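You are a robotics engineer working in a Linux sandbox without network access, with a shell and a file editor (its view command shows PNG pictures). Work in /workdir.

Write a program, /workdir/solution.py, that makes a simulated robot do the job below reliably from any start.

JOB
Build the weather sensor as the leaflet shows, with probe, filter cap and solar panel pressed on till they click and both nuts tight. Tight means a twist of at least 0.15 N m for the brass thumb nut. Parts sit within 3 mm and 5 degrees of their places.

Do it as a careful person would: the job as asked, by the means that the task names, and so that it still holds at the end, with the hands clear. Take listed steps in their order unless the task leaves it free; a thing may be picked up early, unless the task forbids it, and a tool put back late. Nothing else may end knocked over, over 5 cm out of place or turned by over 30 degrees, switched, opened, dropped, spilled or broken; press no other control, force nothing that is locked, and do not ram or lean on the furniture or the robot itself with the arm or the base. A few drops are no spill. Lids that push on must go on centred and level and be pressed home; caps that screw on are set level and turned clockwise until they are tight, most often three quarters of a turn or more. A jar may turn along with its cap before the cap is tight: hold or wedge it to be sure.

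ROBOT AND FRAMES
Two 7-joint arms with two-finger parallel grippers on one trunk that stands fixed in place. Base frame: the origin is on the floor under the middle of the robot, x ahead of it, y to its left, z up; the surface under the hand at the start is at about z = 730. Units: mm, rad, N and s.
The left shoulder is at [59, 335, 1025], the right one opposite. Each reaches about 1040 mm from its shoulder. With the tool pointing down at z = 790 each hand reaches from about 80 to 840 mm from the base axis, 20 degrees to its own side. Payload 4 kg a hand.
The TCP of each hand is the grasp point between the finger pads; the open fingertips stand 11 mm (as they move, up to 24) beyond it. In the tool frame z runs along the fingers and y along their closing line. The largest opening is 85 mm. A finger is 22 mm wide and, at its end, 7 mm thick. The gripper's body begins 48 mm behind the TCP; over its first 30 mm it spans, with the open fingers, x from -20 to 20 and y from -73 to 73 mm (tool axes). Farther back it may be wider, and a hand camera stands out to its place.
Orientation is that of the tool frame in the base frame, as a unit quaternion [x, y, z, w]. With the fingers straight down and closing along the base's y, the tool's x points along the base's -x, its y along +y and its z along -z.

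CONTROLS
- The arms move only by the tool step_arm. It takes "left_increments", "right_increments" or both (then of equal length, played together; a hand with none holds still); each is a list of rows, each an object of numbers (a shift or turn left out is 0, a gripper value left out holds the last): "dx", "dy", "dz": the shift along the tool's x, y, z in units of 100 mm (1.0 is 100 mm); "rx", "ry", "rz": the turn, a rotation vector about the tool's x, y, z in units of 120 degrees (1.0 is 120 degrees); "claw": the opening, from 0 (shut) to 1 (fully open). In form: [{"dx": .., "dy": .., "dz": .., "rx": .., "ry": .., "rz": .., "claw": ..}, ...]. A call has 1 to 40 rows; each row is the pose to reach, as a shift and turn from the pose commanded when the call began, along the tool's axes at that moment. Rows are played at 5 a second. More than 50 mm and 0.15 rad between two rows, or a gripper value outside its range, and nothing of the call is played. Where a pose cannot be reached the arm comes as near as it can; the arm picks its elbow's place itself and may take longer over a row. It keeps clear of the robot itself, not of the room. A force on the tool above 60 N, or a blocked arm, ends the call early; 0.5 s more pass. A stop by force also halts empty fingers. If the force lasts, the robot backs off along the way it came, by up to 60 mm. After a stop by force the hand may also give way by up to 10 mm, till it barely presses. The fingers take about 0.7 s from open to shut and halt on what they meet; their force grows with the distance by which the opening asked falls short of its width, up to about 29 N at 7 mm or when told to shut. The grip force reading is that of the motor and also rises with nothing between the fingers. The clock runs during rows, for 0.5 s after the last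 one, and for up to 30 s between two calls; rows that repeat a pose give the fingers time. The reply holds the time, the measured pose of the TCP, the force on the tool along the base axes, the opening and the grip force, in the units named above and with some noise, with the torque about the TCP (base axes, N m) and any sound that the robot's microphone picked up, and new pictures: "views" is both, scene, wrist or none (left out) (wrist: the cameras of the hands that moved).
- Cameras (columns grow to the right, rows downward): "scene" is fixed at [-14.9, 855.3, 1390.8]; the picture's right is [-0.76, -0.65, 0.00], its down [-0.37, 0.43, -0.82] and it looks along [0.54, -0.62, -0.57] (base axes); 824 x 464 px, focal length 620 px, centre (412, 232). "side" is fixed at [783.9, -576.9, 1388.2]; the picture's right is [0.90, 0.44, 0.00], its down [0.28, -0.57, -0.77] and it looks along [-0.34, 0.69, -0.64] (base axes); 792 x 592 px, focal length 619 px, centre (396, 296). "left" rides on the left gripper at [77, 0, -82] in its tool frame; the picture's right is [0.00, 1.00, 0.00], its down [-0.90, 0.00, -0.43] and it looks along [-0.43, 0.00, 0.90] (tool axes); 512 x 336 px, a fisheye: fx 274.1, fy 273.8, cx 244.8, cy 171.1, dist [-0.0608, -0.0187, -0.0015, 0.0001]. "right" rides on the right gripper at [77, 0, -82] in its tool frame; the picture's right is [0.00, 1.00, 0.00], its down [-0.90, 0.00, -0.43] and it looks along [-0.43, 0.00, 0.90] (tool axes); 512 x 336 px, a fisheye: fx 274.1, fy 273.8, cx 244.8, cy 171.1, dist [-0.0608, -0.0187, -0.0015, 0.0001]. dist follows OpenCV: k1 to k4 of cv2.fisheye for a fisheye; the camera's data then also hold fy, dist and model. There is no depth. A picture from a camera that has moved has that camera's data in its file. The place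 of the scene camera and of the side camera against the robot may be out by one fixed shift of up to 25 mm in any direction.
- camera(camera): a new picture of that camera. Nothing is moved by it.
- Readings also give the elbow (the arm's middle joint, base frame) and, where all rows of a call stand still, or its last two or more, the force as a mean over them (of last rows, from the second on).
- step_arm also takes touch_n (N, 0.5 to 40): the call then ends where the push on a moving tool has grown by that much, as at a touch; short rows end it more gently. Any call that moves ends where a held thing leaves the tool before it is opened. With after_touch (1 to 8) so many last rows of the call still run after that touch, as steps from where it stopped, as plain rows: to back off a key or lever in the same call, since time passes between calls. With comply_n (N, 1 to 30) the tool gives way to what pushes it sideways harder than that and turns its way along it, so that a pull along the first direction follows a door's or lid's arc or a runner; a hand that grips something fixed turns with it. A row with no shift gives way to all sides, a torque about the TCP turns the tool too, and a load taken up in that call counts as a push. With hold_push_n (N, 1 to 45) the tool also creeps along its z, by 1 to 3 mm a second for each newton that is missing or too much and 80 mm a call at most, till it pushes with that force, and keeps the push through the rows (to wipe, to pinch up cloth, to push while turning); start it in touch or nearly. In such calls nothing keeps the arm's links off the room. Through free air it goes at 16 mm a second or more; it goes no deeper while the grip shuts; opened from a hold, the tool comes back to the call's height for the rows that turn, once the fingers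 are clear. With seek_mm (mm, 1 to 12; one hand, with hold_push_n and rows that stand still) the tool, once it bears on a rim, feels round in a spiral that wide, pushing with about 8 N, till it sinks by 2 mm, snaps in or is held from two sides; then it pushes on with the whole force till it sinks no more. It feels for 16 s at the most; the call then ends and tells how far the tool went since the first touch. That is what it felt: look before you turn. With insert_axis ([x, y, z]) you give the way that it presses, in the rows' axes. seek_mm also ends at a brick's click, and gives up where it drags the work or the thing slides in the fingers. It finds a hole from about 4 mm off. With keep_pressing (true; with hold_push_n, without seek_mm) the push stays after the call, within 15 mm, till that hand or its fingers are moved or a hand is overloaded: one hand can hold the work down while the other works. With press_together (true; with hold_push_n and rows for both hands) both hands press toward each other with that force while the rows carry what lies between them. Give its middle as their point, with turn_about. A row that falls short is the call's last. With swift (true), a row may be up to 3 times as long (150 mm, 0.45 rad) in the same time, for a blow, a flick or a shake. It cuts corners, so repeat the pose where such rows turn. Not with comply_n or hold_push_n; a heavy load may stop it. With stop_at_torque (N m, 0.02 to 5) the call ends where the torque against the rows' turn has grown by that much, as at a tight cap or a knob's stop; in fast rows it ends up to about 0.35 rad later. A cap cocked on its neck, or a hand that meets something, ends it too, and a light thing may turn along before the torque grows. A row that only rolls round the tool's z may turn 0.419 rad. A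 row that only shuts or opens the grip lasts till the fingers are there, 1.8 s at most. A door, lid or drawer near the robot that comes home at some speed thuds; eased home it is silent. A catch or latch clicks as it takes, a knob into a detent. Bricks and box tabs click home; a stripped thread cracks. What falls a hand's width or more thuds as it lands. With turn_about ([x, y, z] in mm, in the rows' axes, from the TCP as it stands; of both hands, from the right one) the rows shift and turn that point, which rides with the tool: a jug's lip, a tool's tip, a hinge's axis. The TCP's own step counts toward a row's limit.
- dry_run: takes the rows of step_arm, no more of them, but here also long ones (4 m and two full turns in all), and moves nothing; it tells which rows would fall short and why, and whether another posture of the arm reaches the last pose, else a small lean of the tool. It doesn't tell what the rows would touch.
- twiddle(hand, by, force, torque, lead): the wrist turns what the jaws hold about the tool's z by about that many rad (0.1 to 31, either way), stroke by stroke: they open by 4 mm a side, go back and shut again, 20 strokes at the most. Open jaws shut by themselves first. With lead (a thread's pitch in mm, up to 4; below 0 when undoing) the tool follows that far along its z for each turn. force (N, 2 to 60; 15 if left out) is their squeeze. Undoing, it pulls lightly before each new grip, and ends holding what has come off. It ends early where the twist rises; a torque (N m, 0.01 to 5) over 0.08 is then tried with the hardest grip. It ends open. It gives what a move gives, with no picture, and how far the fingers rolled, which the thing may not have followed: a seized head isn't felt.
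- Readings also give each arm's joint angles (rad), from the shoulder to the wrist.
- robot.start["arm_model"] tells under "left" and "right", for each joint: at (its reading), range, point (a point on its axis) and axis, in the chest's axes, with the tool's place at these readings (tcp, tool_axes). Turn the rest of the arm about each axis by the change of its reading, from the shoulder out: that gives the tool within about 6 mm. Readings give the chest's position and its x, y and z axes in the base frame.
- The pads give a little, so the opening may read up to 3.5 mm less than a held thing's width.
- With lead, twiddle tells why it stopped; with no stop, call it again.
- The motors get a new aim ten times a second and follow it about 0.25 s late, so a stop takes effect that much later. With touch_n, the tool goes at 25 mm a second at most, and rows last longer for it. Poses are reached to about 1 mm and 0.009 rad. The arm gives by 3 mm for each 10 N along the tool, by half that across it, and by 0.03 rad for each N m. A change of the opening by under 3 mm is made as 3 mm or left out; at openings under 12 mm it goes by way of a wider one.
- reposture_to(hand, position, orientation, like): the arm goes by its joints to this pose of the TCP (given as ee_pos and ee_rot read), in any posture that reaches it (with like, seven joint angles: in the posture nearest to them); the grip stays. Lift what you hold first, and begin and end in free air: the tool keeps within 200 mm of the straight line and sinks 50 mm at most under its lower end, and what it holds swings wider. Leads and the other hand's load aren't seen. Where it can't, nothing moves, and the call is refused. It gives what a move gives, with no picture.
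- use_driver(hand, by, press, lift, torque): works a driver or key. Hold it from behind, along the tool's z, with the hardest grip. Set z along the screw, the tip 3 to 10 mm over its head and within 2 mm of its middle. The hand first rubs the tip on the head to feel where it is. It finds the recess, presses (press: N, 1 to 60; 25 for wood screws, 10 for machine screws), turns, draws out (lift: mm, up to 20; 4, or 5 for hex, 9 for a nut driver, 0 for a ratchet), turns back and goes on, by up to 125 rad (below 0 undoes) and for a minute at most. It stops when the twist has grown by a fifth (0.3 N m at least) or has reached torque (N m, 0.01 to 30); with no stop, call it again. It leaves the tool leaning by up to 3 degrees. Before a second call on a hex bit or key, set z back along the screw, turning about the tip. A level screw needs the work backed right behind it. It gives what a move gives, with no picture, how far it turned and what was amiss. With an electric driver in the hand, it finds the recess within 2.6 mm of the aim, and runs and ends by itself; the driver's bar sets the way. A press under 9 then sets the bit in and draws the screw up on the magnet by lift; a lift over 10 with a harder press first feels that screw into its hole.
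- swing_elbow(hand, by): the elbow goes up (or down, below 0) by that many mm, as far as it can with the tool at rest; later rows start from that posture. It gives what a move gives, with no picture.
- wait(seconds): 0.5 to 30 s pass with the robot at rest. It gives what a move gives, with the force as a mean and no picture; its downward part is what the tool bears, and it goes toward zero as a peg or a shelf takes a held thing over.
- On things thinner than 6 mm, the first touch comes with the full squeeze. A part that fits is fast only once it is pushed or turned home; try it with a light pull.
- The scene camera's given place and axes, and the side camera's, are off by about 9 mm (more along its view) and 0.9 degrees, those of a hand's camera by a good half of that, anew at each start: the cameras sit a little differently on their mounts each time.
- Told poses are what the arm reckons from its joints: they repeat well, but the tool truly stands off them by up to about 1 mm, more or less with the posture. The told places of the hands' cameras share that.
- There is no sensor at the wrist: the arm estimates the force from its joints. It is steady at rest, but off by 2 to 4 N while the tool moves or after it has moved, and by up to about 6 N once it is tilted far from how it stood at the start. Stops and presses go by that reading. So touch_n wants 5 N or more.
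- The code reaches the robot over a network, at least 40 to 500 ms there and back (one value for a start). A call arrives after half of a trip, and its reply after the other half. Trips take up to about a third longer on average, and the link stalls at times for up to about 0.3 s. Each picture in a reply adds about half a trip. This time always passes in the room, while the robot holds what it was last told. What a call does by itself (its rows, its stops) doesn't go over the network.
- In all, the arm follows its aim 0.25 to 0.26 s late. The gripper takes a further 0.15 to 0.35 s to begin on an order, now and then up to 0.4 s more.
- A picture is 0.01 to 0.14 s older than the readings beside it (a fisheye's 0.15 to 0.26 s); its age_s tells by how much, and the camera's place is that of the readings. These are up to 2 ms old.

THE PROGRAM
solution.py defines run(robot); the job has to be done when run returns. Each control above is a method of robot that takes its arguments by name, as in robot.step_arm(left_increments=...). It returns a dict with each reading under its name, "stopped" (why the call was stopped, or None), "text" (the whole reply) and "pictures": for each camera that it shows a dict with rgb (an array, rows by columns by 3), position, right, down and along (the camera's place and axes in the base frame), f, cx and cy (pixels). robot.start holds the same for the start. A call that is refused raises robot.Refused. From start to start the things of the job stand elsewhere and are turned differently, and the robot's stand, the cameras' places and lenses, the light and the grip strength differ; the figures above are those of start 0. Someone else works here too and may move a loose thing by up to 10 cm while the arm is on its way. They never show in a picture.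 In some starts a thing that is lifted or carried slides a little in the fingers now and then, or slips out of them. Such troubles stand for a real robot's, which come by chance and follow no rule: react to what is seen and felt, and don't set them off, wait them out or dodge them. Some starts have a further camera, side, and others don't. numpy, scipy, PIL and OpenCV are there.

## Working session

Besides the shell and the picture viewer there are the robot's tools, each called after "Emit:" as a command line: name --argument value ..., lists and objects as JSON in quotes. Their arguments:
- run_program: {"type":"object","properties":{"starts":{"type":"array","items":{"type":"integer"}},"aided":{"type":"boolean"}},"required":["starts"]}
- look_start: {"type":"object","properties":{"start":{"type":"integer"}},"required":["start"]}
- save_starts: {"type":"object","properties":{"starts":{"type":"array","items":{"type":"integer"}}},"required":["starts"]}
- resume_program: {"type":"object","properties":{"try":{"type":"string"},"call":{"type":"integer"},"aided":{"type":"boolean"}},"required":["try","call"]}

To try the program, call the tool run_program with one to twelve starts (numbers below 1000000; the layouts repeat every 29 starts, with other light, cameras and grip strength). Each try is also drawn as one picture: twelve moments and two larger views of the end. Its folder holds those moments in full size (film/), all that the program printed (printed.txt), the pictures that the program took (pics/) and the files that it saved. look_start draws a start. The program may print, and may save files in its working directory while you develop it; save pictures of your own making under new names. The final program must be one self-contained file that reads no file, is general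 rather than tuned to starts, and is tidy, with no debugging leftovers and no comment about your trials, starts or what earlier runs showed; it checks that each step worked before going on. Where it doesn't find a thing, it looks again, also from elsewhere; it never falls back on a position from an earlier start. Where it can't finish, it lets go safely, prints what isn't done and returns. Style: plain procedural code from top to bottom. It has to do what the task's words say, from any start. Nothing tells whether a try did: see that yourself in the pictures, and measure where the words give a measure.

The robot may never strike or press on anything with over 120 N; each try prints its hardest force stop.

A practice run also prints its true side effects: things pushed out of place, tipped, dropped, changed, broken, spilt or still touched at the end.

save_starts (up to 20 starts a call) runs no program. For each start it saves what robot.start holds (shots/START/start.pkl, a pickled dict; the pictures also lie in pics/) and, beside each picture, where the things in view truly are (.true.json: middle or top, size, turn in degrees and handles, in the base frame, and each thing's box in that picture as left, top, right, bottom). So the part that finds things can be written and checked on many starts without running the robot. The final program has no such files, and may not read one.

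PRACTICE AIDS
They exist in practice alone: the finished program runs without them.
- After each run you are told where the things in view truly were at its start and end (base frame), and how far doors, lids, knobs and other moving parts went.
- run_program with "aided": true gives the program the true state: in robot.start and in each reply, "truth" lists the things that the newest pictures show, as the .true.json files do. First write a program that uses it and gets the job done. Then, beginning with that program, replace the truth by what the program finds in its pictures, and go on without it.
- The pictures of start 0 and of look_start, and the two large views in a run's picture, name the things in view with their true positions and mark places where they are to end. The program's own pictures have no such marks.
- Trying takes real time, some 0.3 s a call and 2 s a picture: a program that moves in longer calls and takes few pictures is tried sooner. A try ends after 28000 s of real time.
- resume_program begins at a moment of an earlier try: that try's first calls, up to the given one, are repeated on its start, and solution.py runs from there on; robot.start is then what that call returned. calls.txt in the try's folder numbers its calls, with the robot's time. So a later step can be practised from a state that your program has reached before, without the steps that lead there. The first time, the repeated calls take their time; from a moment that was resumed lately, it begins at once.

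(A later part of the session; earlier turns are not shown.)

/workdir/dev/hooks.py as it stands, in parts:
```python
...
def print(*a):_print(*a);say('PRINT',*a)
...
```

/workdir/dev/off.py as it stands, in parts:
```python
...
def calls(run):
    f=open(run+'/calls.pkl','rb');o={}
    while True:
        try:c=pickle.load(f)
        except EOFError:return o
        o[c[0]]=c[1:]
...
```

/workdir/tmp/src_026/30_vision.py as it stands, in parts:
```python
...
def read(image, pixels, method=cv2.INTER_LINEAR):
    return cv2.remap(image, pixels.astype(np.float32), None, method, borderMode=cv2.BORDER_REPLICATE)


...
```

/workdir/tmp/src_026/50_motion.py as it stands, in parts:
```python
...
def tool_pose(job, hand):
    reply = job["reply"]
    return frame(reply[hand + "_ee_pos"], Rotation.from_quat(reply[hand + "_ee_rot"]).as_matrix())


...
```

```bash
cd /workdir && cat src/90_building.py
```

```text
# ---------------------------------------------------------------- building

DECK = 13.2
# Each step of the leaflet: the part, and its seat in the foot's axes.
STEPS = [("probe", shift(z=11)), ("cap", shift(z=43.5))]
for deck in (32.5, 53, 73.5):
    STEPS += [("plate", shift(z=deck - DECK)), ("spacer", shift(-ROD_X, 0, deck)), ("spacer", shift(ROD_X, 0, deck))]
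STEPS += [("roof", shift(z=94 - DECK)), ("nut", shift(-ROD_X, 0, 94)), ("nut", shift(ROD_X, 0, 94)),
          ("panel", shift(z=94))]
# How far above its seat a pressed part begins to enter, and a nut meets the thread.
PRESSED = {"probe": 9, "cap": 11.5, "panel": 12}
THREAD = 6.0
# The degrees that the fingers can turn a nut beside the roof's socket, and the twist (N m) that it is tightened to.
STROKE, TWIST = 70, 0.27
# The turns that use up the thread, and the squeeze (N) with which the fingers slip before the foot turns along.
TURNS, SQUEEZE = 6.7, 28
AROUND_NUT = 27.5
# Where to tap with a part for its hole, in the tool's axes.
TAPS = [shift()] + [shift(*radius * turn("z", around)[:3, 0]) for radius, step in ((0.9, 60), (1.8, 30))
                    for around in sorted(range(0, 360, step), key=lambda degrees: abs(math.sin(math.radians(degrees))))]
ON_ROD = [0.6, 0.6, 3, 0.01, 0.01, 0.02]
# Where a part may have slid to between the fingers, in the tool's axes.
SLIDES = [shift(x, 0, z) @ turn("y", tilt) for x in (0, -3, 3) for z in (0, 4, 8, 12) for tilt in (0, -7, 7)]


def entry_height(kind, seat):
    return PRESSED.get(kind, ROD_TOP - seat[2, 3] - (DECK - 2.5 if kind in SQUARES else 0))


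def check_grip(job, view):
    """Measure how the held part sits between the fingers."""
    held, part, axes = job["held"], load(job), view["tool"][:3, :3]
    kind, others = held["kind"], scene(job)
    spin = 0.1 if kind == "probe" else 0.005
    seen = best_fit(job, [view], part, others, [0.02, 0.5, 1, 0.003, 0.005, spin], NEARBY[:1], axes)
    if seen["score"] < 0.55:
        slid = best_fit(job, [view], part, others, [3, 0.5, 2, 0.003, 0.03, spin], SLIDES, axes)
        seen = slid if slid["score"] > 1.25 * seen["score"] + 0.03 else seen
    if kind == "probe":
        seen = best_spin(job, [view], seen, others, [0.02, 0.02, 0.02, 0.001, 0.001, spin], range(-18, 19, 6), axes)
        seen["score"] = support(job, [view], seen, others)
    note('grip',[view],[seen],[],'%.2f'%seen["score"],delta(frame(middle(part),axes),seen["pose"]@inv(part["pose"])@frame(middle(part),axes)))
    if seen["score"] > FAINT.get(kind, 0.3):
        held.update(hold=dict(held["hold"], grip=inv(seen["pose"]) @ view["tool"]), checked=True)
    if not held.get("checked") or angle(held["hold"]["grip"][:3, 2], -UP) > 6:
        raise RuntimeError(f"the {kind} sits askew between the fingers")


def aim_at_seat(job, seat, wary):
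    """Bring the held part just over its seat, and return the tool's pose with the part seated."""
    held = job["held"]
    hand, kind, entry = held["hand"], held["kind"], entry_height(held["kind"], seat)
    clear = max(ROD_TOP - seat[2, 3], entry) + 20

    def over_seat(height):
        return shift(z=height) @ job["foot"]["pose"] @ seat @ held["hold"]["grip"]

    # From aside, the probe shows against the white foot, and a plate leaves the foot in sight.
    aside = shift(60, 20) if kind == "probe" else shift(-70 if kind in SQUARES and wary else 0)
    travel(job, hand, over_seat(clear) @ aside, rest=2, views="wrist")
    check_grip(job, view_of(job, hand))
    if kind not in SQUARES or wary:
        check_foot(job, dict(view_of(job, hand), load=load(job)))
    if aside[0, 3]:
        unhindered(move(job, hand, over_seat(clear), rest=1))
    if clear > entry + 20 or wary:
        unhindered(move(job, hand, over_seat(entry + 6), pace=5, touch_n=10, rest=2, views="wrist"))
        if kind != "probe":
            check_grip(job, view_of(job, hand))
        if kind not in SQUARES:
            check_foot(job, dict(view_of(job, hand), load=load(job)))
    unhindered(move(job, hand, over_seat(entry + 4), pace=8))
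    return over_seat(0)


def insert(job, seated, entry, taps):
    """Tap about till the held part enters, lower it to its seat and press it if need be. Tell whether it went on."""
    hand, kind = job["held"]["hand"], job["held"]["kind"]
    rest, job["clicked"] = THREAD if kind == "nut" else 0, False
    # Plugs slide in over their chamfers under a firmer tap.
    force = 11 if kind in ("probe", "panel") else 6

    def height():
        return tool_pose(job, hand)[2, 3] - seated[2, 3]

    for tap in taps:
        touched = lower(job, hand, seated @ tap, np.arange(entry + 3, entry - 4.8 - GIVE * force, -1), force)
        note('tap',tap[:2,3].round(1),touched,round(height()-entry,1))
        if height() < entry - (1.5 if kind == "nut" else 3.5):
            break
    else:
        return False
    for _ in range(3):
        heights = [height() - 1]
        while heights[-1] > rest - 7:
            heights.append(heights[-1] - (4.5 if heights[-1] > rest + 7 else 1.5))
        touched = lower(job, hand, seated @ tap, heights, 6)
        note('down',touched,round(height(),1),'of',round(entry,1))
        if height() < rest + 4.5:
            break
    if touched and kind in PRESSED:
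        for force in (18, 27):
            if not job["clicked"] and height() > -3:
                play(job, hand, [job["aim"][hand]] * 8, hold_push_n=force)
                note('pressed',force,round(height(),1))
    return touched and height() < rest + 7


def on_seat(job, views, kind, seat):
    """A part as the views show it on its seat or on the way down to it; None where they don't."""
    part = dict(kind=kind, pose=job["foot"]["pose"] @ seat)
    heights = [shift(z=z) for z in np.arange(0, entry_height(kind, seat), 3)]
    for offsets in (heights[:3], heights):
        seen = best_fit(job, views, part, scene(job), ON_ROD, offsets)
        seen["height"] = (middle(seen) - middle(part))[2]
        note('on seat',views,[seen],scene(job),'%.2f'%seen["score"],delta(part["pose"],seen["pose"]))
        if seen["score"] > FAINT.get(kind, 0.35) and seen["height"] > -3:
            return seen
    return None


def confirm(job, views, kind, seat):
    """Tell whether the views show the part in its place; if so, it counts as built on from here."""
    seen = on_seat(job, views, kind, seat)
    if seen is None:
        return False
    del job["lost"][kind]
    if kind != "nut" and seen["height"] > PRESSED.get(kind, 3):
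        job["loose"].append(seen)
        return False
    job["foot"]["riders"].append(dict(kind=kind, pose=seat))
    if kind == "nut":
        job["foot"]["riders"][-1].update(pose=seat @ shift(z=THREAD), turns=0, stops=[], pinch=6)
    return True


def put_on(job, seat):
    """Put the held part on its seat, let go, and tell whether it is there."""
    hand, kind = job["held"]["hand"], job["held"]["kind"]
    for attempt, spin in enumerate((0, 0, 3, -3) if kind == "probe" else (0, 0)):
        seated = aim_at_seat(job, seat, attempt + job["mishaps"] > 0) @ turn("z", spin)
        if insert(job, seated, entry_height(kind, seat), TAPS if attempt and not spin else TAPS[:7]):
            break
    else:
        raise RuntimeError(f"the {kind} does not go on")
    release(job)
    rise(job, hand, max(50, ROD_TOP - seat[2, 3] + 10), rest=2, views="wrist")
    view = view_of(job, hand)
    check_foot(job, view, dict(kind=kind, pose=seat))
    return confirm(job, [view], kind, seat)


def look_at_nut(job, seat):
    """Look at the last nut from above. Return the tool's pose for a grip on it beside the socket, and its height."""
    hand, foot = job["builder"], job["foot"]
    grips = [turn("z", yaw) @ holds("nut")[0]["grip"] for yaw in (0, 180)]
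    grip = min(grips, key=lambda pose: abs(posture(job, hand, foot["pose"] @ seat @ pose)[6]))
    above = shift(z=45) @ foot["pose"] @ seat @ grip
    travel(job, hand, above, opening=AROUND_NUT + 4, rest=2, views="wrist")
    view = view_of(job, hand)
    check_foot(job, view)
    nut = dict(kind="nut", pose=foot["pose"] @ seat)
    seen = best_fit(job, [view], nut, [], ON_ROD, [shift(z=z) for z in (0, 3, 6)])
    off = (inv(nut["pose"]) @ seen["pose"])[:3, 3]
    note('nut',[view],[seen],[],'%.2f'%seen["score"],off.round(1))
    if seen["score"] < 0.3:
        raise RuntimeError("the nut is not seen on its rod")
    return nut["pose"] @ shift(*off[:2] / 2) @ grip, off[2]


def spin_nut(job, nut, centre):
    """Give a nut that still runs free five quick strokes."""
    poses = [centre @ turn("z", STROKE * sixths / 6) for sixths in (1, -1, -3, -3, -1, 1, 3, 3)]
    unhindered(play(job, job["builder"], poses * 5, opening=([None] * 3 + [0] + [None] * 3 + [AROUND_NUT]) * 5))
    nut["turns"] += 5 * STROKE / 360
    note('quick',job["reply"][job["builder"]+'_force'],(tool_pose(job,job["builder"])-centre)[:3,3].round(1),job["reply"]['time'])


def try_nut(job, nut, centre):
    """Give a nut one stroke, and keep in mind whether its twist stopped that early."""
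    hand, start, end = job["builder"], centre @ turn("z", -STROKE / 2), centre @ turn("z", STROKE / 2)
    back = [job["aim"][hand]] + between(job["aim"][hand], start, 10, 0.4) + [start]
    openings = [AROUND_NUT] + [None] * (len(back) - 2) + [HOLDS["nut"][0] - nut["pinch"]]
    reply = unhindered(play(job, hand, back + [start], opening=openings, swift=True))
    if reply[hand + "_opening"] < HOLDS["nut"][0] - 3:
        raise RuntimeError("the fingers missed the nut")
    nut["pinch"] = np.clip(nut["pinch"] + (SQUEEZE - reply[hand + "_grip_force"]) / 6, 4, 12)
    note('pinch','%.1f'%nut["pinch"],reply[hand+"_grip_force"],reply[hand+"_opening"])
    # The arm's own friction can feel like a tight nut, so the twist only counts once the thread is used up.
    twist = TWIST if nut["turns"] > TURNS else 2 * TWIST
    # The push keeps the foot from turning along.
    reply = play(job, hand, [start] + between(start, end, 10, 0.35), hold_push_n=10, stop_at_torque=twist)
    turned = heading(inv(start) @ tool_pose(job, hand))
    nut["turns"] += turned / 360
    nut["stops"].append(bool(reply["stopped"]) and turned < STROKE / 2)
    note('stroke','%.0f'%turned,'%.2f'%nut["turns"],(tool_pose(job,hand)-centre)[:3,3].round(1),reply[hand+'_force'],reply[hand+'_wrist_torque'][2],reply['time'])


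def is_tight(nut):
    """Whether a nut stops nearly every stroke or, where the fingers slip first, has had turns to spare."""
    return (nut["turns"] > TURNS and sum(nut["stops"][-4:]) >= 3) or nut["turns"] > TURNS + 2


def tighten(job, seat):
    """Look at the last nut, and tell whether it is tight and down. If not, turn it on by some strokes."""
    place_foot(job)
    hand, nut = job["builder"], job["foot"]["riders"][-1]
    centre, height = look_at_nut(job, seat)
    if is_tight(nut):
        if height < THREAD - 1:
            return True
        nut.update(turns=THREAD, stops=[])
        raise RuntimeError("the nut is not down yet")
    unhindered(move(job, hand, shift(z=20) @ centre))
    unhindered(move(job, hand, centre, pace=5, touch_n=9))
    if nut["turns"] < THREAD - 1:
        for _ in range(3):
            spin_nut(job, nut, centre)
    else:
        for _ in range(7):
            if not is_tight(nut):
                try_nut(job, nut, centre)
        play(job, hand, [job["aim"][hand]], opening=AROUND_NUT)
    nut["pose"] = seat @ shift(z=max(0, THREAD - nut["turns"]))
    return False


def push_home(job):
    """Press on the last part with the shut fingertips, and tell whether it clicked or is at its seat."""
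    place_foot(job)
    hand, rider = job["builder"], job["foot"]["riders"][-1]
    top = job["foot"]["pose"] @ rider["pose"] @ frame(2 * SHAPES[rider["kind"]]["middle"] + fingertip(0) * UP)
    tool = min((top @ turn(axis, 180) for axis in "xy"), key=lambda pose: strain(job, hand, pose))
    travel(job, hand, shift(z=20) @ tool, opening=0, rest=4)
    lower(job, hand, tool, np.arange(18, -5, -2), 6)
    play(job, hand, [job["aim"][hand]] * 12, hold_push_n=32)
    height = tool_pose(job, hand)[2, 3] - tool[2, 3]
    note('pushed',round(height,1),job["clicked"])
    rise(job, hand, 60)
    if not job["clicked"] and abs(height) > 1.5:
        raise RuntimeError(f"the {rider['kind']} does not click home")
    return True


def place_foot(job):
    """Find the foot again if it is lost, and draw it in if a rod is out of reach. Tell whether all is well."""
    if "foot" in job["lost"]:
        find_foot_again(job)
    foot = job["foot"]
    rods = carry(foot["pose"], [(-ROD_X, 0, 0), (ROD_X, 0, 0)])
    if foot["riders"] or norm((rods - shoulder(job, job["builder"]))[:, :2], axis=1).max() < ROD_REACH + 3:
        return True
    fetch(job, [foot], None)
    return False


def fetch(job, parts, seat):
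    """Move one of some parts to its seat or nearer; failing that, a part in its way. Tell whether one is seated."""
    neighbours = [other for other in job["loose"]
                  if 1 < norm(middle(other) - middle(parts[0])) < SHAPES[other["kind"]]["radius"] + 100]
    neighbours.sort(key=lambda other: clearance([other], middle(parts[0])[None])[0])
    for part, goal in [(part, seat) for part in parts] + [(other, None) for other in neighbours if job["mishaps"] > 1]:
        way = plan(job, part, None if goal is None else job["foot"]["pose"] @ goal)
        if way:
            break
    else:
        lose(job, parts[0])
        raise RuntimeError(f"there is no way to take the {parts[0]['kind']}")
    note('PLAN',part["kind"],middle(part).round(),'tilt %.0f'%angle(part["pose"][:3,2],UP),way["hand"],way["purpose"],'lean',way["hold"]["lean"],'cost %.1f'%way["cost"])
    if not inspect(job, part, way):
        return False
    grasp(job, part, way)
    if way["purpose"] == "seat":
        return put_on(job, inv(job["foot"]["pose"]) @ way["goal"])
    set_down(job, way["goal"])
    return False


def seek_lost(job, kind, seat):
    """Look for the lost parts, and tell whether the one that is due turned out to be on its seat."""
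    for lost, around in [entry for entry in job["lost"].items() if entry[0] != "foot"]:
        views = []
        if norm((around - middle(job["foot"]))[:2]) < 130:
            views = foot_views(job, (-0.7, 0.9))
            with contextlib.suppress(RuntimeError):
                check_foot(job, views[-1], dict(kind=kind, pose=seat))
            if lost == kind and confirm(job, views, kind, seat):
                return True
        if lost in job["lost"]:
            job["loose"] += search(job, lost, around, views)
            del job["lost"][lost]
    return False


def bring(job, kind, seat):
    """Do the next thing that it takes to get a part of a kind on its seat, and tell whether it is there."""
    # A fallen part may be what hides the foot, so it is sought even while the foot is not found.
    if "foot" in job["lost"] and len(job["lost"]) > 1:
        with contextlib.suppress(RuntimeError):
            find_foot_again(job)
    if seek_lost(job, kind, seat):
        return True
    if not place_foot(job):
        return False
    for part in job["loose"]:
        if part["kind"] != kind and abs(carry(inv(job["foot"]["pose"]), middle(part))[:2]).max() < 58:
            return fetch(job, [part], None)
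    parts = [part for part in job["loose"] if part["kind"] == kind]
    if not parts:
        search_everywhere(job, kind)
        return False
    parts.sort(key=lambda part: norm(middle(part) - middle(job["foot"])) - 300 * ("views" in part))
    return fetch(job, parts, seat)


def take_off(job, keep):
    """Lift the last part off the rods and set it aside; tell whether as few are left on the foot as are to be kept."""
    riders = job["foot"]["riders"]
    seek_lost(job, *STEPS[len(riders)])
    place_foot(job)
    if len(riders) <= keep:
        return True
    part = dict(members(job["foot"])[-1], on_rods=True)
    riders.pop()
    lose(job, part)
    return fetch(job, [part], None)


def persist(job, action, *args):
    """Repeat an action till it tells that it is done, getting the hands clear after each mishap."""
    job.update(mishaps=0, surveys=0)
    for _ in range(30):
        try:
            if job["troubled"]:
                recover(job)
            job["troubled"] = False
            if action(job, *args):
                return
        except (RuntimeError, job["robot"].Refused) as mishap:
            print(f"Trying again: {mishap}.")
            job.update(mishaps=job["mishaps"] + 1, troubled=True)
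            if job["mishaps"] > 8:
                break
    raise LookupError("too much went wrong")


def install(job, kind, seat):
    persist(job, bring, kind, seat)
    if kind in PRESSED and not job["clicked"]:
        persist(job, push_home)
    if kind == "nut":
        persist(job, tighten, seat)
    job["clicked"] = False


def build(job):
    """Go through the steps. If stuck while the shield is loose, open it once: a part may have fallen into it."""
    riders, opened = job["foot"]["riders"], False
    while job["done"] < len(STEPS):
        kind, seat = STEPS[job["done"]]
        try:
            install(job, kind, seat)
        except LookupError as reason:
            if opened or len(riders) < 3 or riders[-1]["kind"] in ("nut", "panel"):
                raise
            print(f"Opening the shield again, as {reason}.")
            while len(riders) > 2:
                job["done"] = len(riders) - 1
                persist(job, take_off, job["done"])
            job["lost"][kind], opened = middle(job["foot"]), True
        job["done"] = len(riders)


def run(robot):
    job = dict(robot=robot, start=robot.start, reply=robot.start, aim={}, mount={}, loose=[], lost={}, held=None,
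               done=0, troubled=False, clicked=False)
    for hand in HANDS:
        lens = robot.start["pictures"][hand]
        left, _, right = np.linalg.svd(np.c_[lens["right"], lens["down"], lens["along"]])
        job["aim"][hand] = tool_pose(job, hand)
        job["mount"][hand] = inv(job["aim"][hand]) @ frame(lens["position"], left @ right)
    try:
        persist(job, take_stock)
        build(job)
        print("The weather sensor is built.")
    except LookupError as reason:
        print(f"Stopped, as {reason}. Not done: {', '.join(kind for kind, _ in STEPS[job['done']:])}.")
    try:
        recover(job)
        for hand in HANDS:
            park(job, hand)
    except (RuntimeError, robot.Refused) as mishap:
        print(f"The hands are not clear: {mishap}.")
```

```bash
cd /workdir && ls runs/026_start149 | head -20 && grep -n "" runs/026_start149/log.txt | cut -c1-220 | tail -90
```

```text
calls.pkl
calls.txt
film
film.png
job00.pkl
job01.pkl
job02.pkl
job03.pkl
job04.pkl
job05.pkl
job06.pkl
job07.pkl
job08.pkl
job09.pkl
job10.pkl
log.txt
n001.pkl
n002.pkl
n003.pkl
n004.pkl
317:  tap [0. 0.] False -5.6
318:   ! 600 step_arm t1619.2 STOP stopped in row 18 (left hand): the force on the tool changed by as much as was asked; the commanded pose now lies on the row's line, as far along as the tool got F [2.0, 0.3, 0.5] T [-0
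319:  down True -0.4 of 53.0
320:  foot 0.61 2 -0.3 -0.3 -0.1 0 0 -0.2 n117
321:  tips False 0.82 0.4 0.6 0 0 0 0.6
322:  on seat 0.76 0.7 -0.1 1.5 -0.2 0.5 0 n118
323:STEP 7 spacer call 602 t 1622.3 real 2434
324:  PLAN spacer [497. 365. 750.] tilt 0 left seat lean 0 cost 1.5
325:  inspect spacer 0.76 -0.5 0.1 0 0 0 0 n119
326:  grasp 12.9 -0.2 0 0.8 -0.2 0.1 0.2
327:  grip 0.58 0 0 1.4 0 0.1 0 n120
328:  foot 0.69 1 0 0.1 0 0 0 0 n121
329:  tips True 0.66 0.2 0.5 0 0 0 -0.1
330:  tap [0. 0.] False -6.0
331:   ! 615 step_arm t1646.0 STOP stopped in row 18 (left hand): the force on the tool changed by as much as was asked; the commanded pose now lies on the row's line, as far along as the tool got F [2.0, 0.1, 1.9] T [-0
332:  down True -0.8 of 53.0
333:  foot 0.68 2 0.1 -0.7 0.1 0 0 0.2 n122
334:  tips True 0.67 -0.2 0.7 0 0 0 0.1
335:  on seat 0.67 0.8 0.4 0.9 -0.1 0.2 0 n123
336:STEP 8 plate call 617 t 1649.2 real 2476
337:  PLAN plate [507. 505. 752.] tilt 0 left seat lean 0 cost 0.9
338:  inspect plate 0.79 -0.1 -0.6 0.1 0 0 -0.1 n124
339:  grasp 60.8 0.3 -0.1 0.1 0.2 0 -0.1
340:  grip 0.61 0 0.1 -0.1 -0.1 -0.2 0.1 n125
341:  grip 0.65 0 0 -0.1 0 0.1 0 n126
342:  tap [0. 0.] False -6.4
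343:   ! 631 step_arm t1676.6 STOP stopped in row 12 (left hand): the force on the tool changed by as much as was asked; the commanded pose now lies on the row's line, as far along as the tool got F [1.6, 0.5, 1.8] T [-0
344:  down True -0.4 of 35.0
345:  foot 0.70 2 0 0 -0.1 0 0 0.2 n127
346:  tips True 0.48 -0.1 0.1 0 0 0 0
347:  on seat 0.73 0 0 -0.1 0 0 0 n128
348:STEP 9 spacer call 633 t 1679.5 real 2519
349:  PLAN spacer [722. 360. 750.] tilt 0 left seat lean 0 cost 1.6
350:  inspect spacer 0.78 -0.7 0.4 0 0 0 0 n129
351:  grasp 12.9 0 -0.3 0.3 0 0 -0.2
352:  grip 0.72 0 0 -0.3 0 0 0 n130
353:  foot 0.62 1 -0.2 -0.5 0.1 0 0 -0.1 n131
354:  tips False 0.72 0.2 -0.2 0 0 0 -1.4
355:  tap [0. 0.] False -6.0
356:   ! 646 step_arm t1709.8 STOP stopped in row 12 (left hand): the force on the tool changed by as much as was asked; the commanded pose now lies on the row's line, as far along as the tool got F [0.4, 0.3, 0.7] T [0.
357:  down True 0.3 of 32.5
358:  foot 0.67 2 0 -0.1 0 0 0 -0.1 n132
359:  tips False 0.62 0.2 0.7 0 0 0 0.4
360:  on seat 0.69 0.3 -0.6 0.2 0 0.2 0 n133
361:STEP 10 spacer call 648 t 1712.7 real 2567
362:  PLAN spacer [557. -70. 750.] tilt 0 left seat lean 0 cost 1.5
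363:  inspect spacer 0.76 -0.4 -0.1 0 0 0 0 n134
364:  grasp 12.9 0.1 -0.5 0.4 0 -0.1 -0.1
365:DROP spacer 19
366:PRINT Trying again: DROP spacer 19.
367:  foot 0.65 2 0.4 0.2 0 0 0 0.1 n135
368:  tips True 0.87 0 0.1 0 0 0 -0.4
369:  on seat 0.15 -0.1 0.1 -0.6 0 -0.1 0 n136
370:  on seat 0.15 -0.1 0.1 -0.6 0 -0.1 0 n137
371:  search spacer [([583.0, 171.0, 827.0], 84, 0.32)] n138
372:  search spacer [([582.0, 189.0, 830.0], 89, 0.32)] n139
373:  PLAN spacer [582. 189. 830.] tilt 89 left stand lean -38 cost 15.3
374:  inspect spacer 0.40 -0.1 2.4 -2.5 0.1 -12.8 -0.1 n140
375:  PLAN spacer [580. 192. 832.] tilt 76 left stand lean 52 cost 6.7
376:  inspect spacer 0.14 0.8 -0.5 0 -0.3 -0.2 0 n141
377:PRINT Trying again: the spacer is not where it was.
378:  foot 0.65 2 -0.2 -0.4 -0.1 0 0 0.4 n142
379:  tips True 0.85 0.1 0.1 0 0 0 -0.4
380:  on seat 0.14 -0.3 0.1 -0.1 0 0.1 0 n143
381:  on seat 0.14 -0.3 0.1 -0.1 0 0.1 0 n144
382:  search spacer [] n145
383:  search spacer [] n146
384:  PLAN spacer [ 337. -420.  737.] tilt 73 right stand lean 38 cost 7.9
385:   ! 699 step_arm t1907.8 STOP stopped in row 3 (right hand): the force on the tool passed its limit at 67 N (the readings are from after the stop); the commanded pose is now the measured one F [-1.1, -1.4, 3.4] T [-
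386:PRINT Trying again: a move was stopped: stopped in row 3 (right hand): the force on the tool passed its limit at 67 N (the readings are from after the stop); the commanded pose is now the measured one.
387:  PLAN spacer [ 337. -420.  737.] tilt 73 right stand lean 30 cost 8.0
388:   ! 704 step_arm t1924.6 STOP stopped in row 4 (right hand): the force on the tool passed its limit at 75 N (the readings are from after the stop); the commanded pose is now the measured one F [-17.7, 6.4, -1.1] T [
389:PRINT Trying again: a move was stopped: stopped in row 4 (right hand): the force on the tool passed its limit at 75 N (the readings are from after the stop); the commanded pose is now the measured one.
390:  PLAN spacer [ 337. -420.  737.] tilt 73 right stand lean 30 cost 8.9
391:   ! 709 step_arm t1941.8 STOP stopped in row 4 (right hand): the force on the tool passed its limit at 72 N (the readings are from after the stop); the commanded pose is now the measured one F [-1.9, -0.6, 1.8] T [0
392:PRINT Trying again: a move was stopped: stopped in row 4 (right hand): the force on the tool passed its limit at 72 N (the readings are from after the stop); the commanded pose is now the measured one.
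393:  PLAN spacer [ 337. -420.  737.] tilt 73 right stand lean 30 cost 9.2
394:   ! 714 step_arm t1958.0 STOP stopped in row 4 (right hand): the force on the tool passed its limit at 70 N (the readings are from after the stop); the commanded pose is now the measured one F [-4.5, 0.0, 3.2] T [-0
395:PRINT Trying again: a move was stopped: stopped in row 4 (right hand): the force on the tool passed its limit at 70 N (the readings are from after the stop); the commanded pose is now the measured one.
396:  PLAN spacer [ 337. -420.  737.] tilt 73 right stand lean 30 cost 11.0
397:   ! 719 step_arm t1975.1 STOP stopped in row 4 (right hand): the force on the tool passed its limit at 73 N (the readings are from after the stop); the commanded pose is now the measured one F [-4.3, 5.7, 0.5] T [-0
398:PRINT Trying again: a move was stopped: stopped in row 4 (right hand): the force on the tool passed its limit at 73 N (the readings are from after the stop); the commanded pose is now the measured one.
399:  PLAN spacer [ 337. -420.  737.] tilt 73 right stand lean 38 cost 11.7
400:   ! 724 step_arm t1992.1 STOP stopped in row 4 (right hand): the force on the tool passed its limit at 76 N (the readings are from after the stop); the commanded pose is now the measured one F [-2.3, -0.9, 3.7] T [-
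401:PRINT Trying again: a move was stopped: stopped in row 4 (right hand): the force on the tool passed its limit at 76 N (the readings are from after the stop); the commanded pose is now the measured one.
402:  PLAN spacer [ 337. -420.  737.] tilt 73 right stand lean 38 cost 11.2
403:   ! 729 step_arm t2009.2 STOP stopped in row 4 (right hand): the force on the tool passed its limit at 70 N (the readings are from after the stop); the commanded pose is now the measured one F [-3.1, -1.7, 6.4] T [-
404:PRINT Trying again: a move was stopped: stopped in row 4 (right hand): the force on the tool passed its limit at 70 N (the readings are from after the stop); the commanded pose is now the measured one.
405:PRINT Stopped, as too much went wrong. Not done: spacer, roof, nut, nut, panel.
406:END riders 10 t 2015.4 real 2959
```

```bash
cd /workdir && cat dev/off.py dev/drops2.py dev/ed.py dev/show.py; cat src/10_geometry.py
```

```text
import os;os.environ['OPENBLAS_NUM_THREADS']='1'
import glob,pickle,time,sys
exec(''.join(open(f).read() for f in sorted(glob.glob('/workdir/src/*.py'))))
cv2.setNumThreads(1)
sys.path.insert(0,'/workdir/dev')
from mont import mont
np.set_printoptions(suppress=True,linewidth=200)
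KIND={'shield foot':'foot','louvre plate':'plate','shield roof':'roof','humidity probe':'probe','filter cap':'cap','louvre spacer':'spacer','brass thumb nut':'nut','solar panel':'panel'}
def load_run(run):
    L=pickle.load(open(run+'/log.pkl','rb'));st=L[0][2]
    job=dict(mount={},reply=st)
    for h in HANDS:
        c=st['pictures'][h];U,_,V=np.linalg.svd(np.c_[c['right'],c['down'],c['along']])
        job['mount'][h]=inv(tool_pose(job,h))@frame(c['position'],U@V)
    views=[dict(make_view(h,r['pictures'][h],tool_pose(dict(reply=m),h),m[h+'_opening']),tag=tag) for tag,h,r,m in L[1:] if tag!='hand']
    return job,views,st
def true_parts(st):
    return [dict(kind=KIND[t['name']],pose=shift(*t['centre'][:2],BOARD_Z if t['foot_top_z'][0]>735 else TABLE_Z)@turn('z',t['yaw'])) for t in st['truth'] if t['tilt']==0]
def draw(job,view,parts,others=None,size=None,pad=12,sc=2,dots=True):
    U=[]
    for p in parts:
        e=visible_edges(job,view,p,[o for o in (parts if others is None else others) if o is not p])
        U.append(project(view,carry(inv(camera(job,view))@p['pose'],e[:,:3])))
    U=np.vstack(U);x0=y0=0;im=view['lens']['rgb'][:,:,::-1]
    if size and len(U):
        c=(U.min(0)+U.max(0))/2;r=np.ptp(U,axis=0).max()/2+pad
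        x0,y0=np.maximum(c-r,0).astype(int);x1,y1=(c+r).astype(int);im=im[y0:y1,x0:x1];sc=size/(2*r+1)
    im=cv2.resize(np.ascontiguousarray(im),None,fx=sc,fy=sc,interpolation=cv2.INTER_CUBIC)
    for p in U if dots else (): cv2.circle(im,tuple((((p-[x0,y0]+.5)*sc-.5)*16).astype(int)),14,(0,0,255),-1,cv2.LINE_AA,4)
    return im
def loadc(run):
    job,views,st=load_run(run);c=pickle.load(open(run+'/cal.pkl','rb'));job.update(c);return job,views,st
def crop(job,v,at,r,size=110,im=None):
    L=carry(inv(camera(job,v)),np.array(at,float));u=project(v,L);s=size/(2*r*274/norm(L))
    M=np.array([[s,0,size/2-s*u[0]],[0,s,size/2-s*u[1]]])
    return cv2.warpAffine(np.ascontiguousarray(v['lens']['rgb'][:,:,::-1]) if im is None else im,M,(size,size),flags=cv2.INTER_CUBIC)
def getview(run,i):
    h,p,t,o=pickle.load(open('%s/v%03d.pkl'%(run,i),'rb'));return dict(make_view(h,p,t,o),id=i)
def getnote(run,n):
    d=pickle.load(open('%s/n%03d.pkl'%(run,n),'rb'));d['views']=[dict(getview(run,v['id']),load=v['load']) for v in d['views']];return d
def getjob(run,k): return pickle.load(open('%s/job%02d.pkl'%(run,k),'rb'))[1]
def note(*a):pass
def delta(a,b):return ' '.join('%.1f'%x for x in to_step(inv(a)@b)*[1,1,1,57.3,57.3,57.3])
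def stock(job):return ''
def calls(run):
    f=open(run+'/calls.pkl','rb');o={}
    while True:
        try:c=pickle.load(f)
        except EOFError:return o
        o[c[0]]=c[1:]
def notes(pattern,*words):
    for f in sorted(glob.glob('/workdir/runs/'+pattern+'/n[0-9]*.pkl')):
        d=pickle.load(open(f,'rb'))
        if all(w in [t for t in d['text'] if isinstance(t,str)]+[p['kind'] for p in d['parts']] for w in words):
            run,n=os.path.dirname(f),int(os.path.basename(f)[1:-4]);yield os.path.basename(run),n,getnote(run,n)
def truth_at(C,view):
    for n,(name,k,r) in C.items():
        if k.get('views') and norm(tool_pose(dict(reply=r),view['hand'])-view['tool'])<1e-6:return n,r.get('truth',[])
SCRIPT={(401.8, 259.9, 1110.6): {'tight': 1}, (325.4, 219.5, 1193.6): {'tight': 1, 14: 35}, (321.0, 230.6, 1192.1): {'tight': 1, 1: 25}, (377.9, 66.3, 1170.4): {3: 'in', 14: 10}, (340.4, 191.6, 1160.2): {1: 'far', 11: 40}, (373.0, 306.5, 1157.8): {5: 58, 14: 60}, (355.5, 155.7, 1214.4): {2: 47, 11: 10}, (330.3, 211.4, 1204.7): {2: 77, 1: 45}, (393.6, 269.3, 1149.3): {2: 59, 12: 30}, (432.3, 364.1, 1116.4): {5: 3, 11: 70}, (370.1, 309.6, 1158.0): {10: 19, 9: 'in'}, (388.8, 282.6, 1148.3): {12: 45, 13: 9}}
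_aim=aim_at_seat;_done=set();_tighten=tighten
def script(job):
    at=np.array(job['robot'].start['pictures']['left']['position']);return SCRIPT[min(SCRIPT,key=lambda k:norm(at-k))]
def aim_at_seat(job,seat,wary):
    k=DEV['step'];held=job['held'];hand=held['hand'];r=script(job).get(k)
    if k not in _done and r is not None:
        _done.add(k)
        a=aloft(job,hand,job['aim'][hand]);clear=max(ROD_TOP-seat[2,3],entry_height(held['kind'],seat))+20
        b=aloft(job,hand,shift(z=clear)@job['foot']['pose']@seat@held['hold']['grip'])
        if r in('in','far'):
            at=shift(z=clear)@job['foot']['pose']@shift(0,18,seat[2,3])@turn('z',heading(seat))@held['hold']['grip'] if r=='in' else stance(job,hand,job['board']['pose'][:3,3]+[-285,120,75],0.5)
            travel(job,hand,at,rest=2);play(job,hand,[job['aim'][hand]]*2,opening=held['hold']['width']+8);play(job,hand,[job['aim'][hand]]*2,opening=0)
            travel(job,hand,b)
        else:
            d=a[:3,3]-b[:3,3];L=norm(d);at=frame(unit(d)*r)@b
            travel(job,hand,frame(unit(d)*min(50,L-r+1))@at)
            P=between(job['aim'][hand],at,15)
            play(job,hand,P,opening=[None]*max(0,len(P)-2)+[held['hold']['width']+8]);play(job,hand,[job['aim'][hand]]*2,opening=0)
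        say('DROP',held['kind'],r)
        raise RuntimeError('DROP %s %s'%(held['kind'],r))
    return _aim(job,seat,wary)
def tighten(job,seat):return _tighten(job,seat) if script(job).get('tight') else True
def sub(p,a,b):
    s=open(p).read();assert s.count(a)==1,(p,a,s.count(a));open(p,'w').write(s.replace(a,b))
def between(p,a,b,new):
    s=open(p).read();i=s.index(a);j=s.index(b,i) if b else len(s);open(p,'w').write(s[:i]+new+s[j:])
import glob
G,M,V,F,MO,P,L,H,B=[(glob.glob('/workdir/src/%d0_*'%i) or [None])[0] for i in range(1,10)]
exec(open('/workdir/dev/off.py').read())
run=glob.glob('runs/'+sys.argv[1])[0];ims=[];size=450
for a in sys.argv[2:]:
    if a[0]=='s':size=int(a[1:]);continue
    if a[0]=='v':ims.append(getview(run,int(a[1:]))['lens']['rgb'][:,:,::-1]);continue
    d=getnote(run,int(a.rstrip('r')))
    ims+=[draw(d,v,d['parts'],d['others']+d['parts'],size=size,dots=a[-1]!='r') for v in d['views']]
mont(ims,max(1,min(len(ims),1850//max(i.shape[1] for i in ims))),'tmp/a.png')
import contextlib
import functools
import itertools
import math
import re

import cv2
import numpy as np
from numpy.linalg import inv, norm
from scipy.spatial.transform import Rotation

# ---------------------------------------------------------------- geometry
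# A pose is a 4 x 4 matrix. Lengths are in mm.

UP = np.array([0.0, 0.0, 1.0])


def frame(at=(0, 0, 0), axes=np.eye(3)):
    pose = np.eye(4)
    pose[:3, :3], pose[:3, 3] = axes, at
    return pose


def shift(x=0.0, y=0.0, z=0.0):
    return frame((x, y, z))


def turn(axis, degrees):
    vector = np.eye(3)["xyz".index(axis)] * math.radians(degrees)
    return frame(axes=cv2.Rodrigues(vector)[0])


def from_step(step):
    """The pose that a shift and a rotation vector (six numbers) stand for."""
    return frame(step[:3], cv2.Rodrigues(np.array(step[3:], float))[0])


def to_step(pose):
    return np.r_[pose[:3, 3], Rotation.from_matrix(pose[:3, :3]).as_rotvec()]


def carry(pose, points):
    return np.asarray(points) @ pose[:3, :3].T + pose[:3, 3]


def unit(vectors):
    return vectors / (norm(vectors, axis=-1, keepdims=True) + 1e-12)


def angle(a, b):
    """Degrees between two unit vectors."""
    return math.degrees(math.acos(min(1.0, max(-1.0, float(a @ b)))))


def heading(pose):
    return math.degrees(math.atan2(pose[1, 0], pose[0, 0]))
```

```bash
cd /workdir && cat > tmp/q1.py <<'E'
exec(open('/workdir/dev/off.py').read())
C=calls('runs/026_start149')
for n in range(692,706):
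    name,k,r=C[n]
    print(n,name,{a:(len(b) if a.endswith('increments') else b) for a,b in k.items() if a not in('like','orientation')},r['right_ee_pos'],np.round(tool_pose(dict(reply=r),'right')[:3,2],2),r['right_elbow'],np.round(r['right_joint angles'],2),r['stopped'] and r['stopped'][:30])
print(C[699][2]['text'])
E
python tmp/q1.py; cat src/20_models.py
```

```text
692 reposture_to {'hand': 'left', 'position': [579.6711250890552, 161.57618265639672, 930.0]} [379.9, -439.8, 1014.8] [ 0.01  0.   -1.  ] [101.0, -352.8, 1442.9] [-0.4   0.11 -0.07  1.84  0.    1.18  0.8 ] None
693 step_arm {'left_increments': 1, 'views': 'wrist'} [379.9, -439.8, 1014.8] [ 0.01  0.   -1.  ] [101.0, -352.8, 1442.9] [-0.4   0.11 -0.07  1.84  0.    1.18  0.8 ] None
694 reposture_to {'hand': 'left', 'position': [380.0, 440.1, 1014.8]} [379.9, -439.8, 1014.8] [ 0.01  0.   -1.  ] [101.0, -352.8, 1442.9] [-0.4   0.11 -0.07  1.84  0.    1.18  0.8 ] None
695 step_arm {'left_increments': 1} [379.9, -439.8, 1014.8] [ 0.01  0.   -1.  ] [101.0, -352.8, 1442.9] [-0.4   0.11 -0.07  1.84  0.    1.18  0.8 ] None
696 reposture_to {'hand': 'right', 'position': [336.9881003456304, -420.43265093255155, 930.0]} [337.3, -420.1, 930.0] [-0.  0. -1.] [108.1, -351.9, 1441.9] [-0.33  0.13 -0.01  2.15  0.    0.87  1.14] None
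697 step_arm {'right_increments': 1, 'views': 'wrist'} [337.3, -420.1, 930.1] [-0.  0. -1.] [108.1, -351.9, 1441.9] [-0.33  0.12 -0.01  2.15  0.    0.87  1.14] None
698 reposture_to {'hand': 'right', 'position': [336.74947744446575, -433.6766056850477, 943.5742657959574]} [337.1, -433.4, 943.1] [ 0.01  0.58 -0.82] [169.9, -454.0, 1412.0] [-0.81  0.4  -0.01  1.93 -0.44  1.3  -0.56] None
699 step_arm {'right_increments': 6, 'views': 'wrist'} [354.9, -431.0, 908.7] [ 0.08  0.59 -0.81] [184.1, -474.9, 1400.0] [-0.83  0.47 -0.03  1.98 -0.52  1.17 -0.45] stopped in row 3 (right hand):
700 step_arm {'right_increments': 2} [355.3, -431.6, 945.5] [ 0.08  0.59 -0.81] [168.0, -455.0, 1411.9] [-0.83  0.4  -0.02  1.93 -0.5   1.27 -0.51] None
701 reposture_to {'hand': 'right', 'position': [336.9881003456304, -420.43265093255155, 930.0]} [337.1, -420.1, 929.6] [ 0.  0. -1.] [106.9, -353.0, 1442.0] [-0.36  0.12 -0.04  2.15  0.    0.87  1.2 ] None
702 step_arm {'right_increments': 1, 'views': 'wrist'} [337.1, -420.2, 929.5] [ 0.  0. -1.] [106.9, -353.0, 1442.0] [-0.36  0.13 -0.04  2.15  0.    0.87  1.2 ] None
703 reposture_to {'hand': 'right', 'position': [336.74011215307127, -434.19639441809755, 957.2713998130936]} [336.4, -434.3, 957.3] [ 0.01  0.69 -0.73] [181.9, -475.7, 1400.0] [-0.85  0.47  0.02  1.86 -0.48  1.44 -0.5 ] None
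704 step_arm {'right_increments': 7, 'views': 'wrist'} [344.7, -426.6, 894.5] [ 0.05  0.66 -0.75] [202.9, -501.0, 1381.9] [-0.85  0.56 -0.01  1.96 -0.53  1.22 -0.38] stopped in row 4 (right hand):
705 step_arm {'right_increments': 4} [349.6, -436.4, 971.8] [ 0.08  0.69 -0.72] [172.0, -473.9, 1404.0] [-0.88  0.45  0.    1.86 -0.53  1.45 -0.46] None
time: 1907.8
left_ee_pos: [379.8, 439.1, 1014.6]
left_ee_rot: [0.972, -0.235, -0.002, -0.001]
left_force: [0.8, 1.2, -1.2]
left_wrist_torque: [-0.28, 0.11, 0.05]
left_opening: 85.1
left_grip_force: 0.1
left_joint angles: [-0.281, 0.112, 0.052, 1.847, -0.002, 1.185, 0.808]
left_elbow: [103.9, 348.0, 1443.0]
right_ee_pos: [354.9, -431.0, 908.7]
right_ee_rot: [-0.671, 0.673, 0.189, 0.248]
right_force: [-1.1, -1.4, 3.4]
right_wrist_torque: [-0.07, -0.41, -0.08]
right_opening: 43.7
right_grip_force: 0.4
right_joint angles: [-0.833, 0.471, -0.03, 1.979, -0.515, 1.169, -0.447]
right_elbow: [184.1, -474.9, 1400.0]
right joints allow a turn about the tool's z of: [3.316, -5.585]
chest position: [-0.2, -0.0, 1024.7]
chest axes: [[1.0, -0.0001, 0.0002], [0.0001, 1.0, -0.0001], [-0.0002, 0.0001, 1.0]]
stops so far: 10, the hardest at 78 N
stopped in row 3 (right hand): the force on the tool passed its limit at 67 N (the readings are from after the stop); the commanded pose is now the measured one
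# ---------------------------------------------------------------- shapes
# Every thing is a few boxes and round pieces that stand along its z axis.

TABLE_Z = 730.0
BOARD_Z = TABLE_Z + 10.8
BOARD_SIZE = np.array([320.0, 796.0])
ROD_X = 34.0
ROD_TOP = 106.0
COLOURS = ("dark", "blue", "brass")


def piece(form, colour, z, size, top_size=None, at=(0, 0), rounded=0, mark=False):
    """A box or a round piece between two heights. A mark is only an outline: a hole's rim or a print."""
    sizes = [np.broadcast_to(s, 2) / 2 for s in (size, size if top_size is None else top_size)]
    return dict(shape=form, colour=colour, z=np.broadcast_to(z, 2), halves=sizes, at=np.array(at),
                rounded=rounded, mark=mark)


def rings(solid, count):
    """The corners of a piece's lower and upper outline."""
    around = np.arange(count) * 2 * math.pi / count
    corners = np.c_[np.cos(around), np.sin(around)]
    if solid["shape"] == "box":
        corners = np.array([[1, 1], [-1, 1], [-1, -1], [1, -1]])
    return [np.c_[corners * half + solid["at"], np.full(len(corners), z)]
            for half, z in zip(solid["halves"], solid["z"])]


def dotted(start, end, gap, margin=0.0):
    """Rows of point and direction along a straight edge."""
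    length = norm(end - start) - 2 * margin
    count = max(1, round(length / gap))
    along = margin + (np.arange(count) + 0.5) / count * length
    return np.c_[start + along[:, None] * unit(end - start), np.tile(unit(end - start), (count, 1))]


def outside(planes, points):
    """How far each point lies outside the nearest piece; below zero it is inside."""
    return ((planes[..., :3] @ points.T) - planes[..., 3:]).max(axis=1).min(axis=0)


def shape(solids, gap):
    """Edge points, bounding planes and coloured surface points of a list of pieces."""
    edges, marks, planes, skin = [], [np.zeros((0, 6))], [], []
    for solid in solids:
        girth = 2 * math.pi * solid["halves"][0].mean()
        step = min(gap, girth / 16)
        low, high = rings(solid, round(girth / step))
        lines = marks if solid["mark"] else edges
        for ring in (high,) if solid["mark"] else (low, high):
            if solid["shape"] == "round":
                lines.append(np.c_[ring, unit(np.roll(ring, -1, 0) - np.roll(ring, 1, 0))])
            else:
                lines += [dotted(ring[i - 1], ring[i], step, solid["rounded"] + 0.5) for i in range(4)]
        if solid["mark"]:
            continue
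        if solid["shape"] == "box" and not solid["rounded"]:
            edges += [dotted(a, b, step) for a, b in zip(low, high)]
        low, high = rings(solid, 12)
        normals = unit(np.cross(np.roll(low, -1, 0) - low, high - low))
        sides = np.tile(np.c_[normals, (normals * low).sum(1)], (12 // len(low), 1))
        planes.append(np.vstack([sides, [0, 0, -1, -solid["z"][0]], [0, 0, 1, solid["z"][1]]]))
        if solid["colour"]:
            for share in (0.08, 0.5, 0.92):
                ring = low + share * (high - low)
                ring = np.vstack([ring, (ring + np.roll(ring, 1, 0)) / 2]) if len(ring) == 4 else ring
                ring -= 0.15 * (ring - ring.mean(0))
                skin.append(np.c_[ring, np.full(len(ring), COLOURS.index(solid["colour"]))])
    edges = np.vstack(edges)
    centre = UP * (edges[:, 2].min() + edges[:, 2].max()) / 2
    rounds = [s for s in solids if s["shape"] == "round" and not s["mark"]]
    hull = [dotted(a, b, 5)[:, :3] for s in rounds for a, b in zip(*rings(s, 6))]
    hull = np.vstack([edges[:, :3]] + hull)
    return dict(edges=edges, marks=np.vstack(marks), planes=np.array(planes), skin=np.vstack(skin) if skin else None,
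                gap=gap, rounds=rounds, hull=hull, middle=centre, radius=norm(hull - centre, axis=1).max())


def on_both_rods(*args, **kwargs):
    return [piece(*args, at=(x, 0), **kwargs) for x in (-ROD_X, ROD_X)]


SHAPES = {
    "board": shape([piece("box", None, (0, BOARD_Z - TABLE_Z), BOARD_SIZE)], 10),
    "foot": shape([piece("box", None, (0, 8), 116, rounded=10), piece("box", None, (8, 11), 88, rounded=6),
                   piece("box", None, (11, 20), (20.7, 17.5)), piece("box", None, 20, (16.7, 13.5), mark=True)]
                  + on_both_rods("round", None, (11, 30), 12.5) + on_both_rods("round", None, (30, 105), 5), 4),
    "rod tips": shape(on_both_rods("round", None, (ROD_TOP - 0.1, ROD_TOP), 4.2), 1.5),
    "plate": shape([piece("box", None, (0, 2.8), 112, rounded=1), piece("box", None, (2.8, 13.2), 112, 88),
                    piece("box", None, (13.2, 22.2), (45, 61)), piece("box", None, 22.2, (40, 56), mark=True)]
                   + on_both_rods("round", None, 13.2, 6.6, mark=True), 4),
    "roof": shape([piece("box", None, (0, 2.8), 124, rounded=1), piece("box", None, (2.8, 13.4), 124, 100),
                   piece("box", None, (13.4, 25.4), (22.7, 34.7)), piece("box", None, 25.4, (18.7, 30.7), mark=True)]
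                  + on_both_rods("round", None, 13.4, 6.2, mark=True), 4),
    "probe": shape([piece("box", "blue", (0, 10), (16, 13)), piece("round", "blue", (10, 31.5), 15.7),
                    piece("round", "dark", (31.5, 44), 9.6), piece("box", None, 44.2, 3.8, mark=True)], 1.5),
    "cap": shape([piece("round", "brass", (0, 19.5), 16), piece("round", None, 0, 10.4, mark=True)], 1.5),
    "spacer": shape([piece("round", "dark", (0, 18), 12.5)]
                    + [piece("round", None, z, 6.2, mark=True) for z in (0, 18)], 1.5),
    "nut": shape([piece("round", None, (0, 4), 12), piece("round", "brass", (4, 14), 22.8)]
                 + [piece("round", None, z, bore, mark=True) for z, bore in ((0, 7.2), (14, 5.7))], 1.5),
    "panel": shape([piece("box", None, (0, 16), (18, 30)), piece("box", "dark", (16, 22), (40, 70))]
                   + [piece("box", None, 22, (17.6, 15.7), at=(x, y), mark=True)
                      for x in (-9.4, 9.4) for y in (-25.35, -8.45, 8.45, 25.35)], 4),
}


def fingertip(opening):
    """How far the fingertips stand beyond the TCP."""
    return float(np.interp(opening, [0, 15, 30, 45, 60, 72, 85], [24, 24.1, 23.3, 21.6, 18.9, 15.6, 11]))


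def hand_pieces(opening):
    """The gripper in the tool's axes; the last piece is its camera."""
    tip, half = fingertip(opening), opening / 2
    solids = [piece("box", None, (-100, -48), (40, 152)), piece("box", None, (-150, -80), (108, 90), at=(-8, 0)),
              piece("round", None, (-310, -150), 110)]
    for side in (-1, 1):
        solids += [piece("box", None, (tip - 8, tip), (22, 7), at=(0, side * (half + 3.5))),
                   piece("box", None, (tip - 38, tip - 8), (22, 13), at=(0, side * (half + 6.5))),
                   piece("box", None, (-48, tip - 38), (34, 36), at=(0, side * (half + 18)))]
    return solids + [piece("box", None, (-130, -79), (46, 50), at=(82, 0))]


@functools.cache
def hand_shape(opening):
    return shape(hand_pieces(opening), 12)


@functools.cache
def hand_points(opening):
    """Points all over the side of the gripper that faces the work, and over what the fingers sweep as they shut."""
    points = [hand_shape(opening)["hull"]]
    for solid in hand_pieces(opening) + hand_pieces(max(0, opening - 11))[3:9:3]:
        gap = 3 if solid["z"][1] > -10 else 5.5
        spans = [at + np.linspace(-half, half, math.ceil(2 * half / gap) + 1)
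                 for at, half in zip(solid["at"], solid["halves"][1])]
        if solid["shape"] == "box":
            points.append(np.array(list(itertools.product(*spans, solid["z"][1:]))))
    return np.vstack(points)


def moved_planes(pose, planes):
    normals = planes[..., :3] @ pose[:3, :3].T
    return np.concatenate([normals, planes[..., 3:] + normals @ pose[:3, 3:]], axis=-1)


def members(part):
    """A part and those that are built on it (its riders), each with its pose in the base frame."""
    riders = [dict(kind=part["kind"], pose=np.eye(4))] + part.get("riders", [])
    return [dict(kind=rider["kind"], pose=part["pose"] @ rider["pose"]) for rider in riders]


def middle(part):
    return carry(part["pose"], SHAPES[part["kind"]]["middle"])


def turned_over(part):
    return dict(part, pose=part["pose"] @ frame(2 * SHAPES[part["kind"]]["middle"]) @ turn("x", 180))
```

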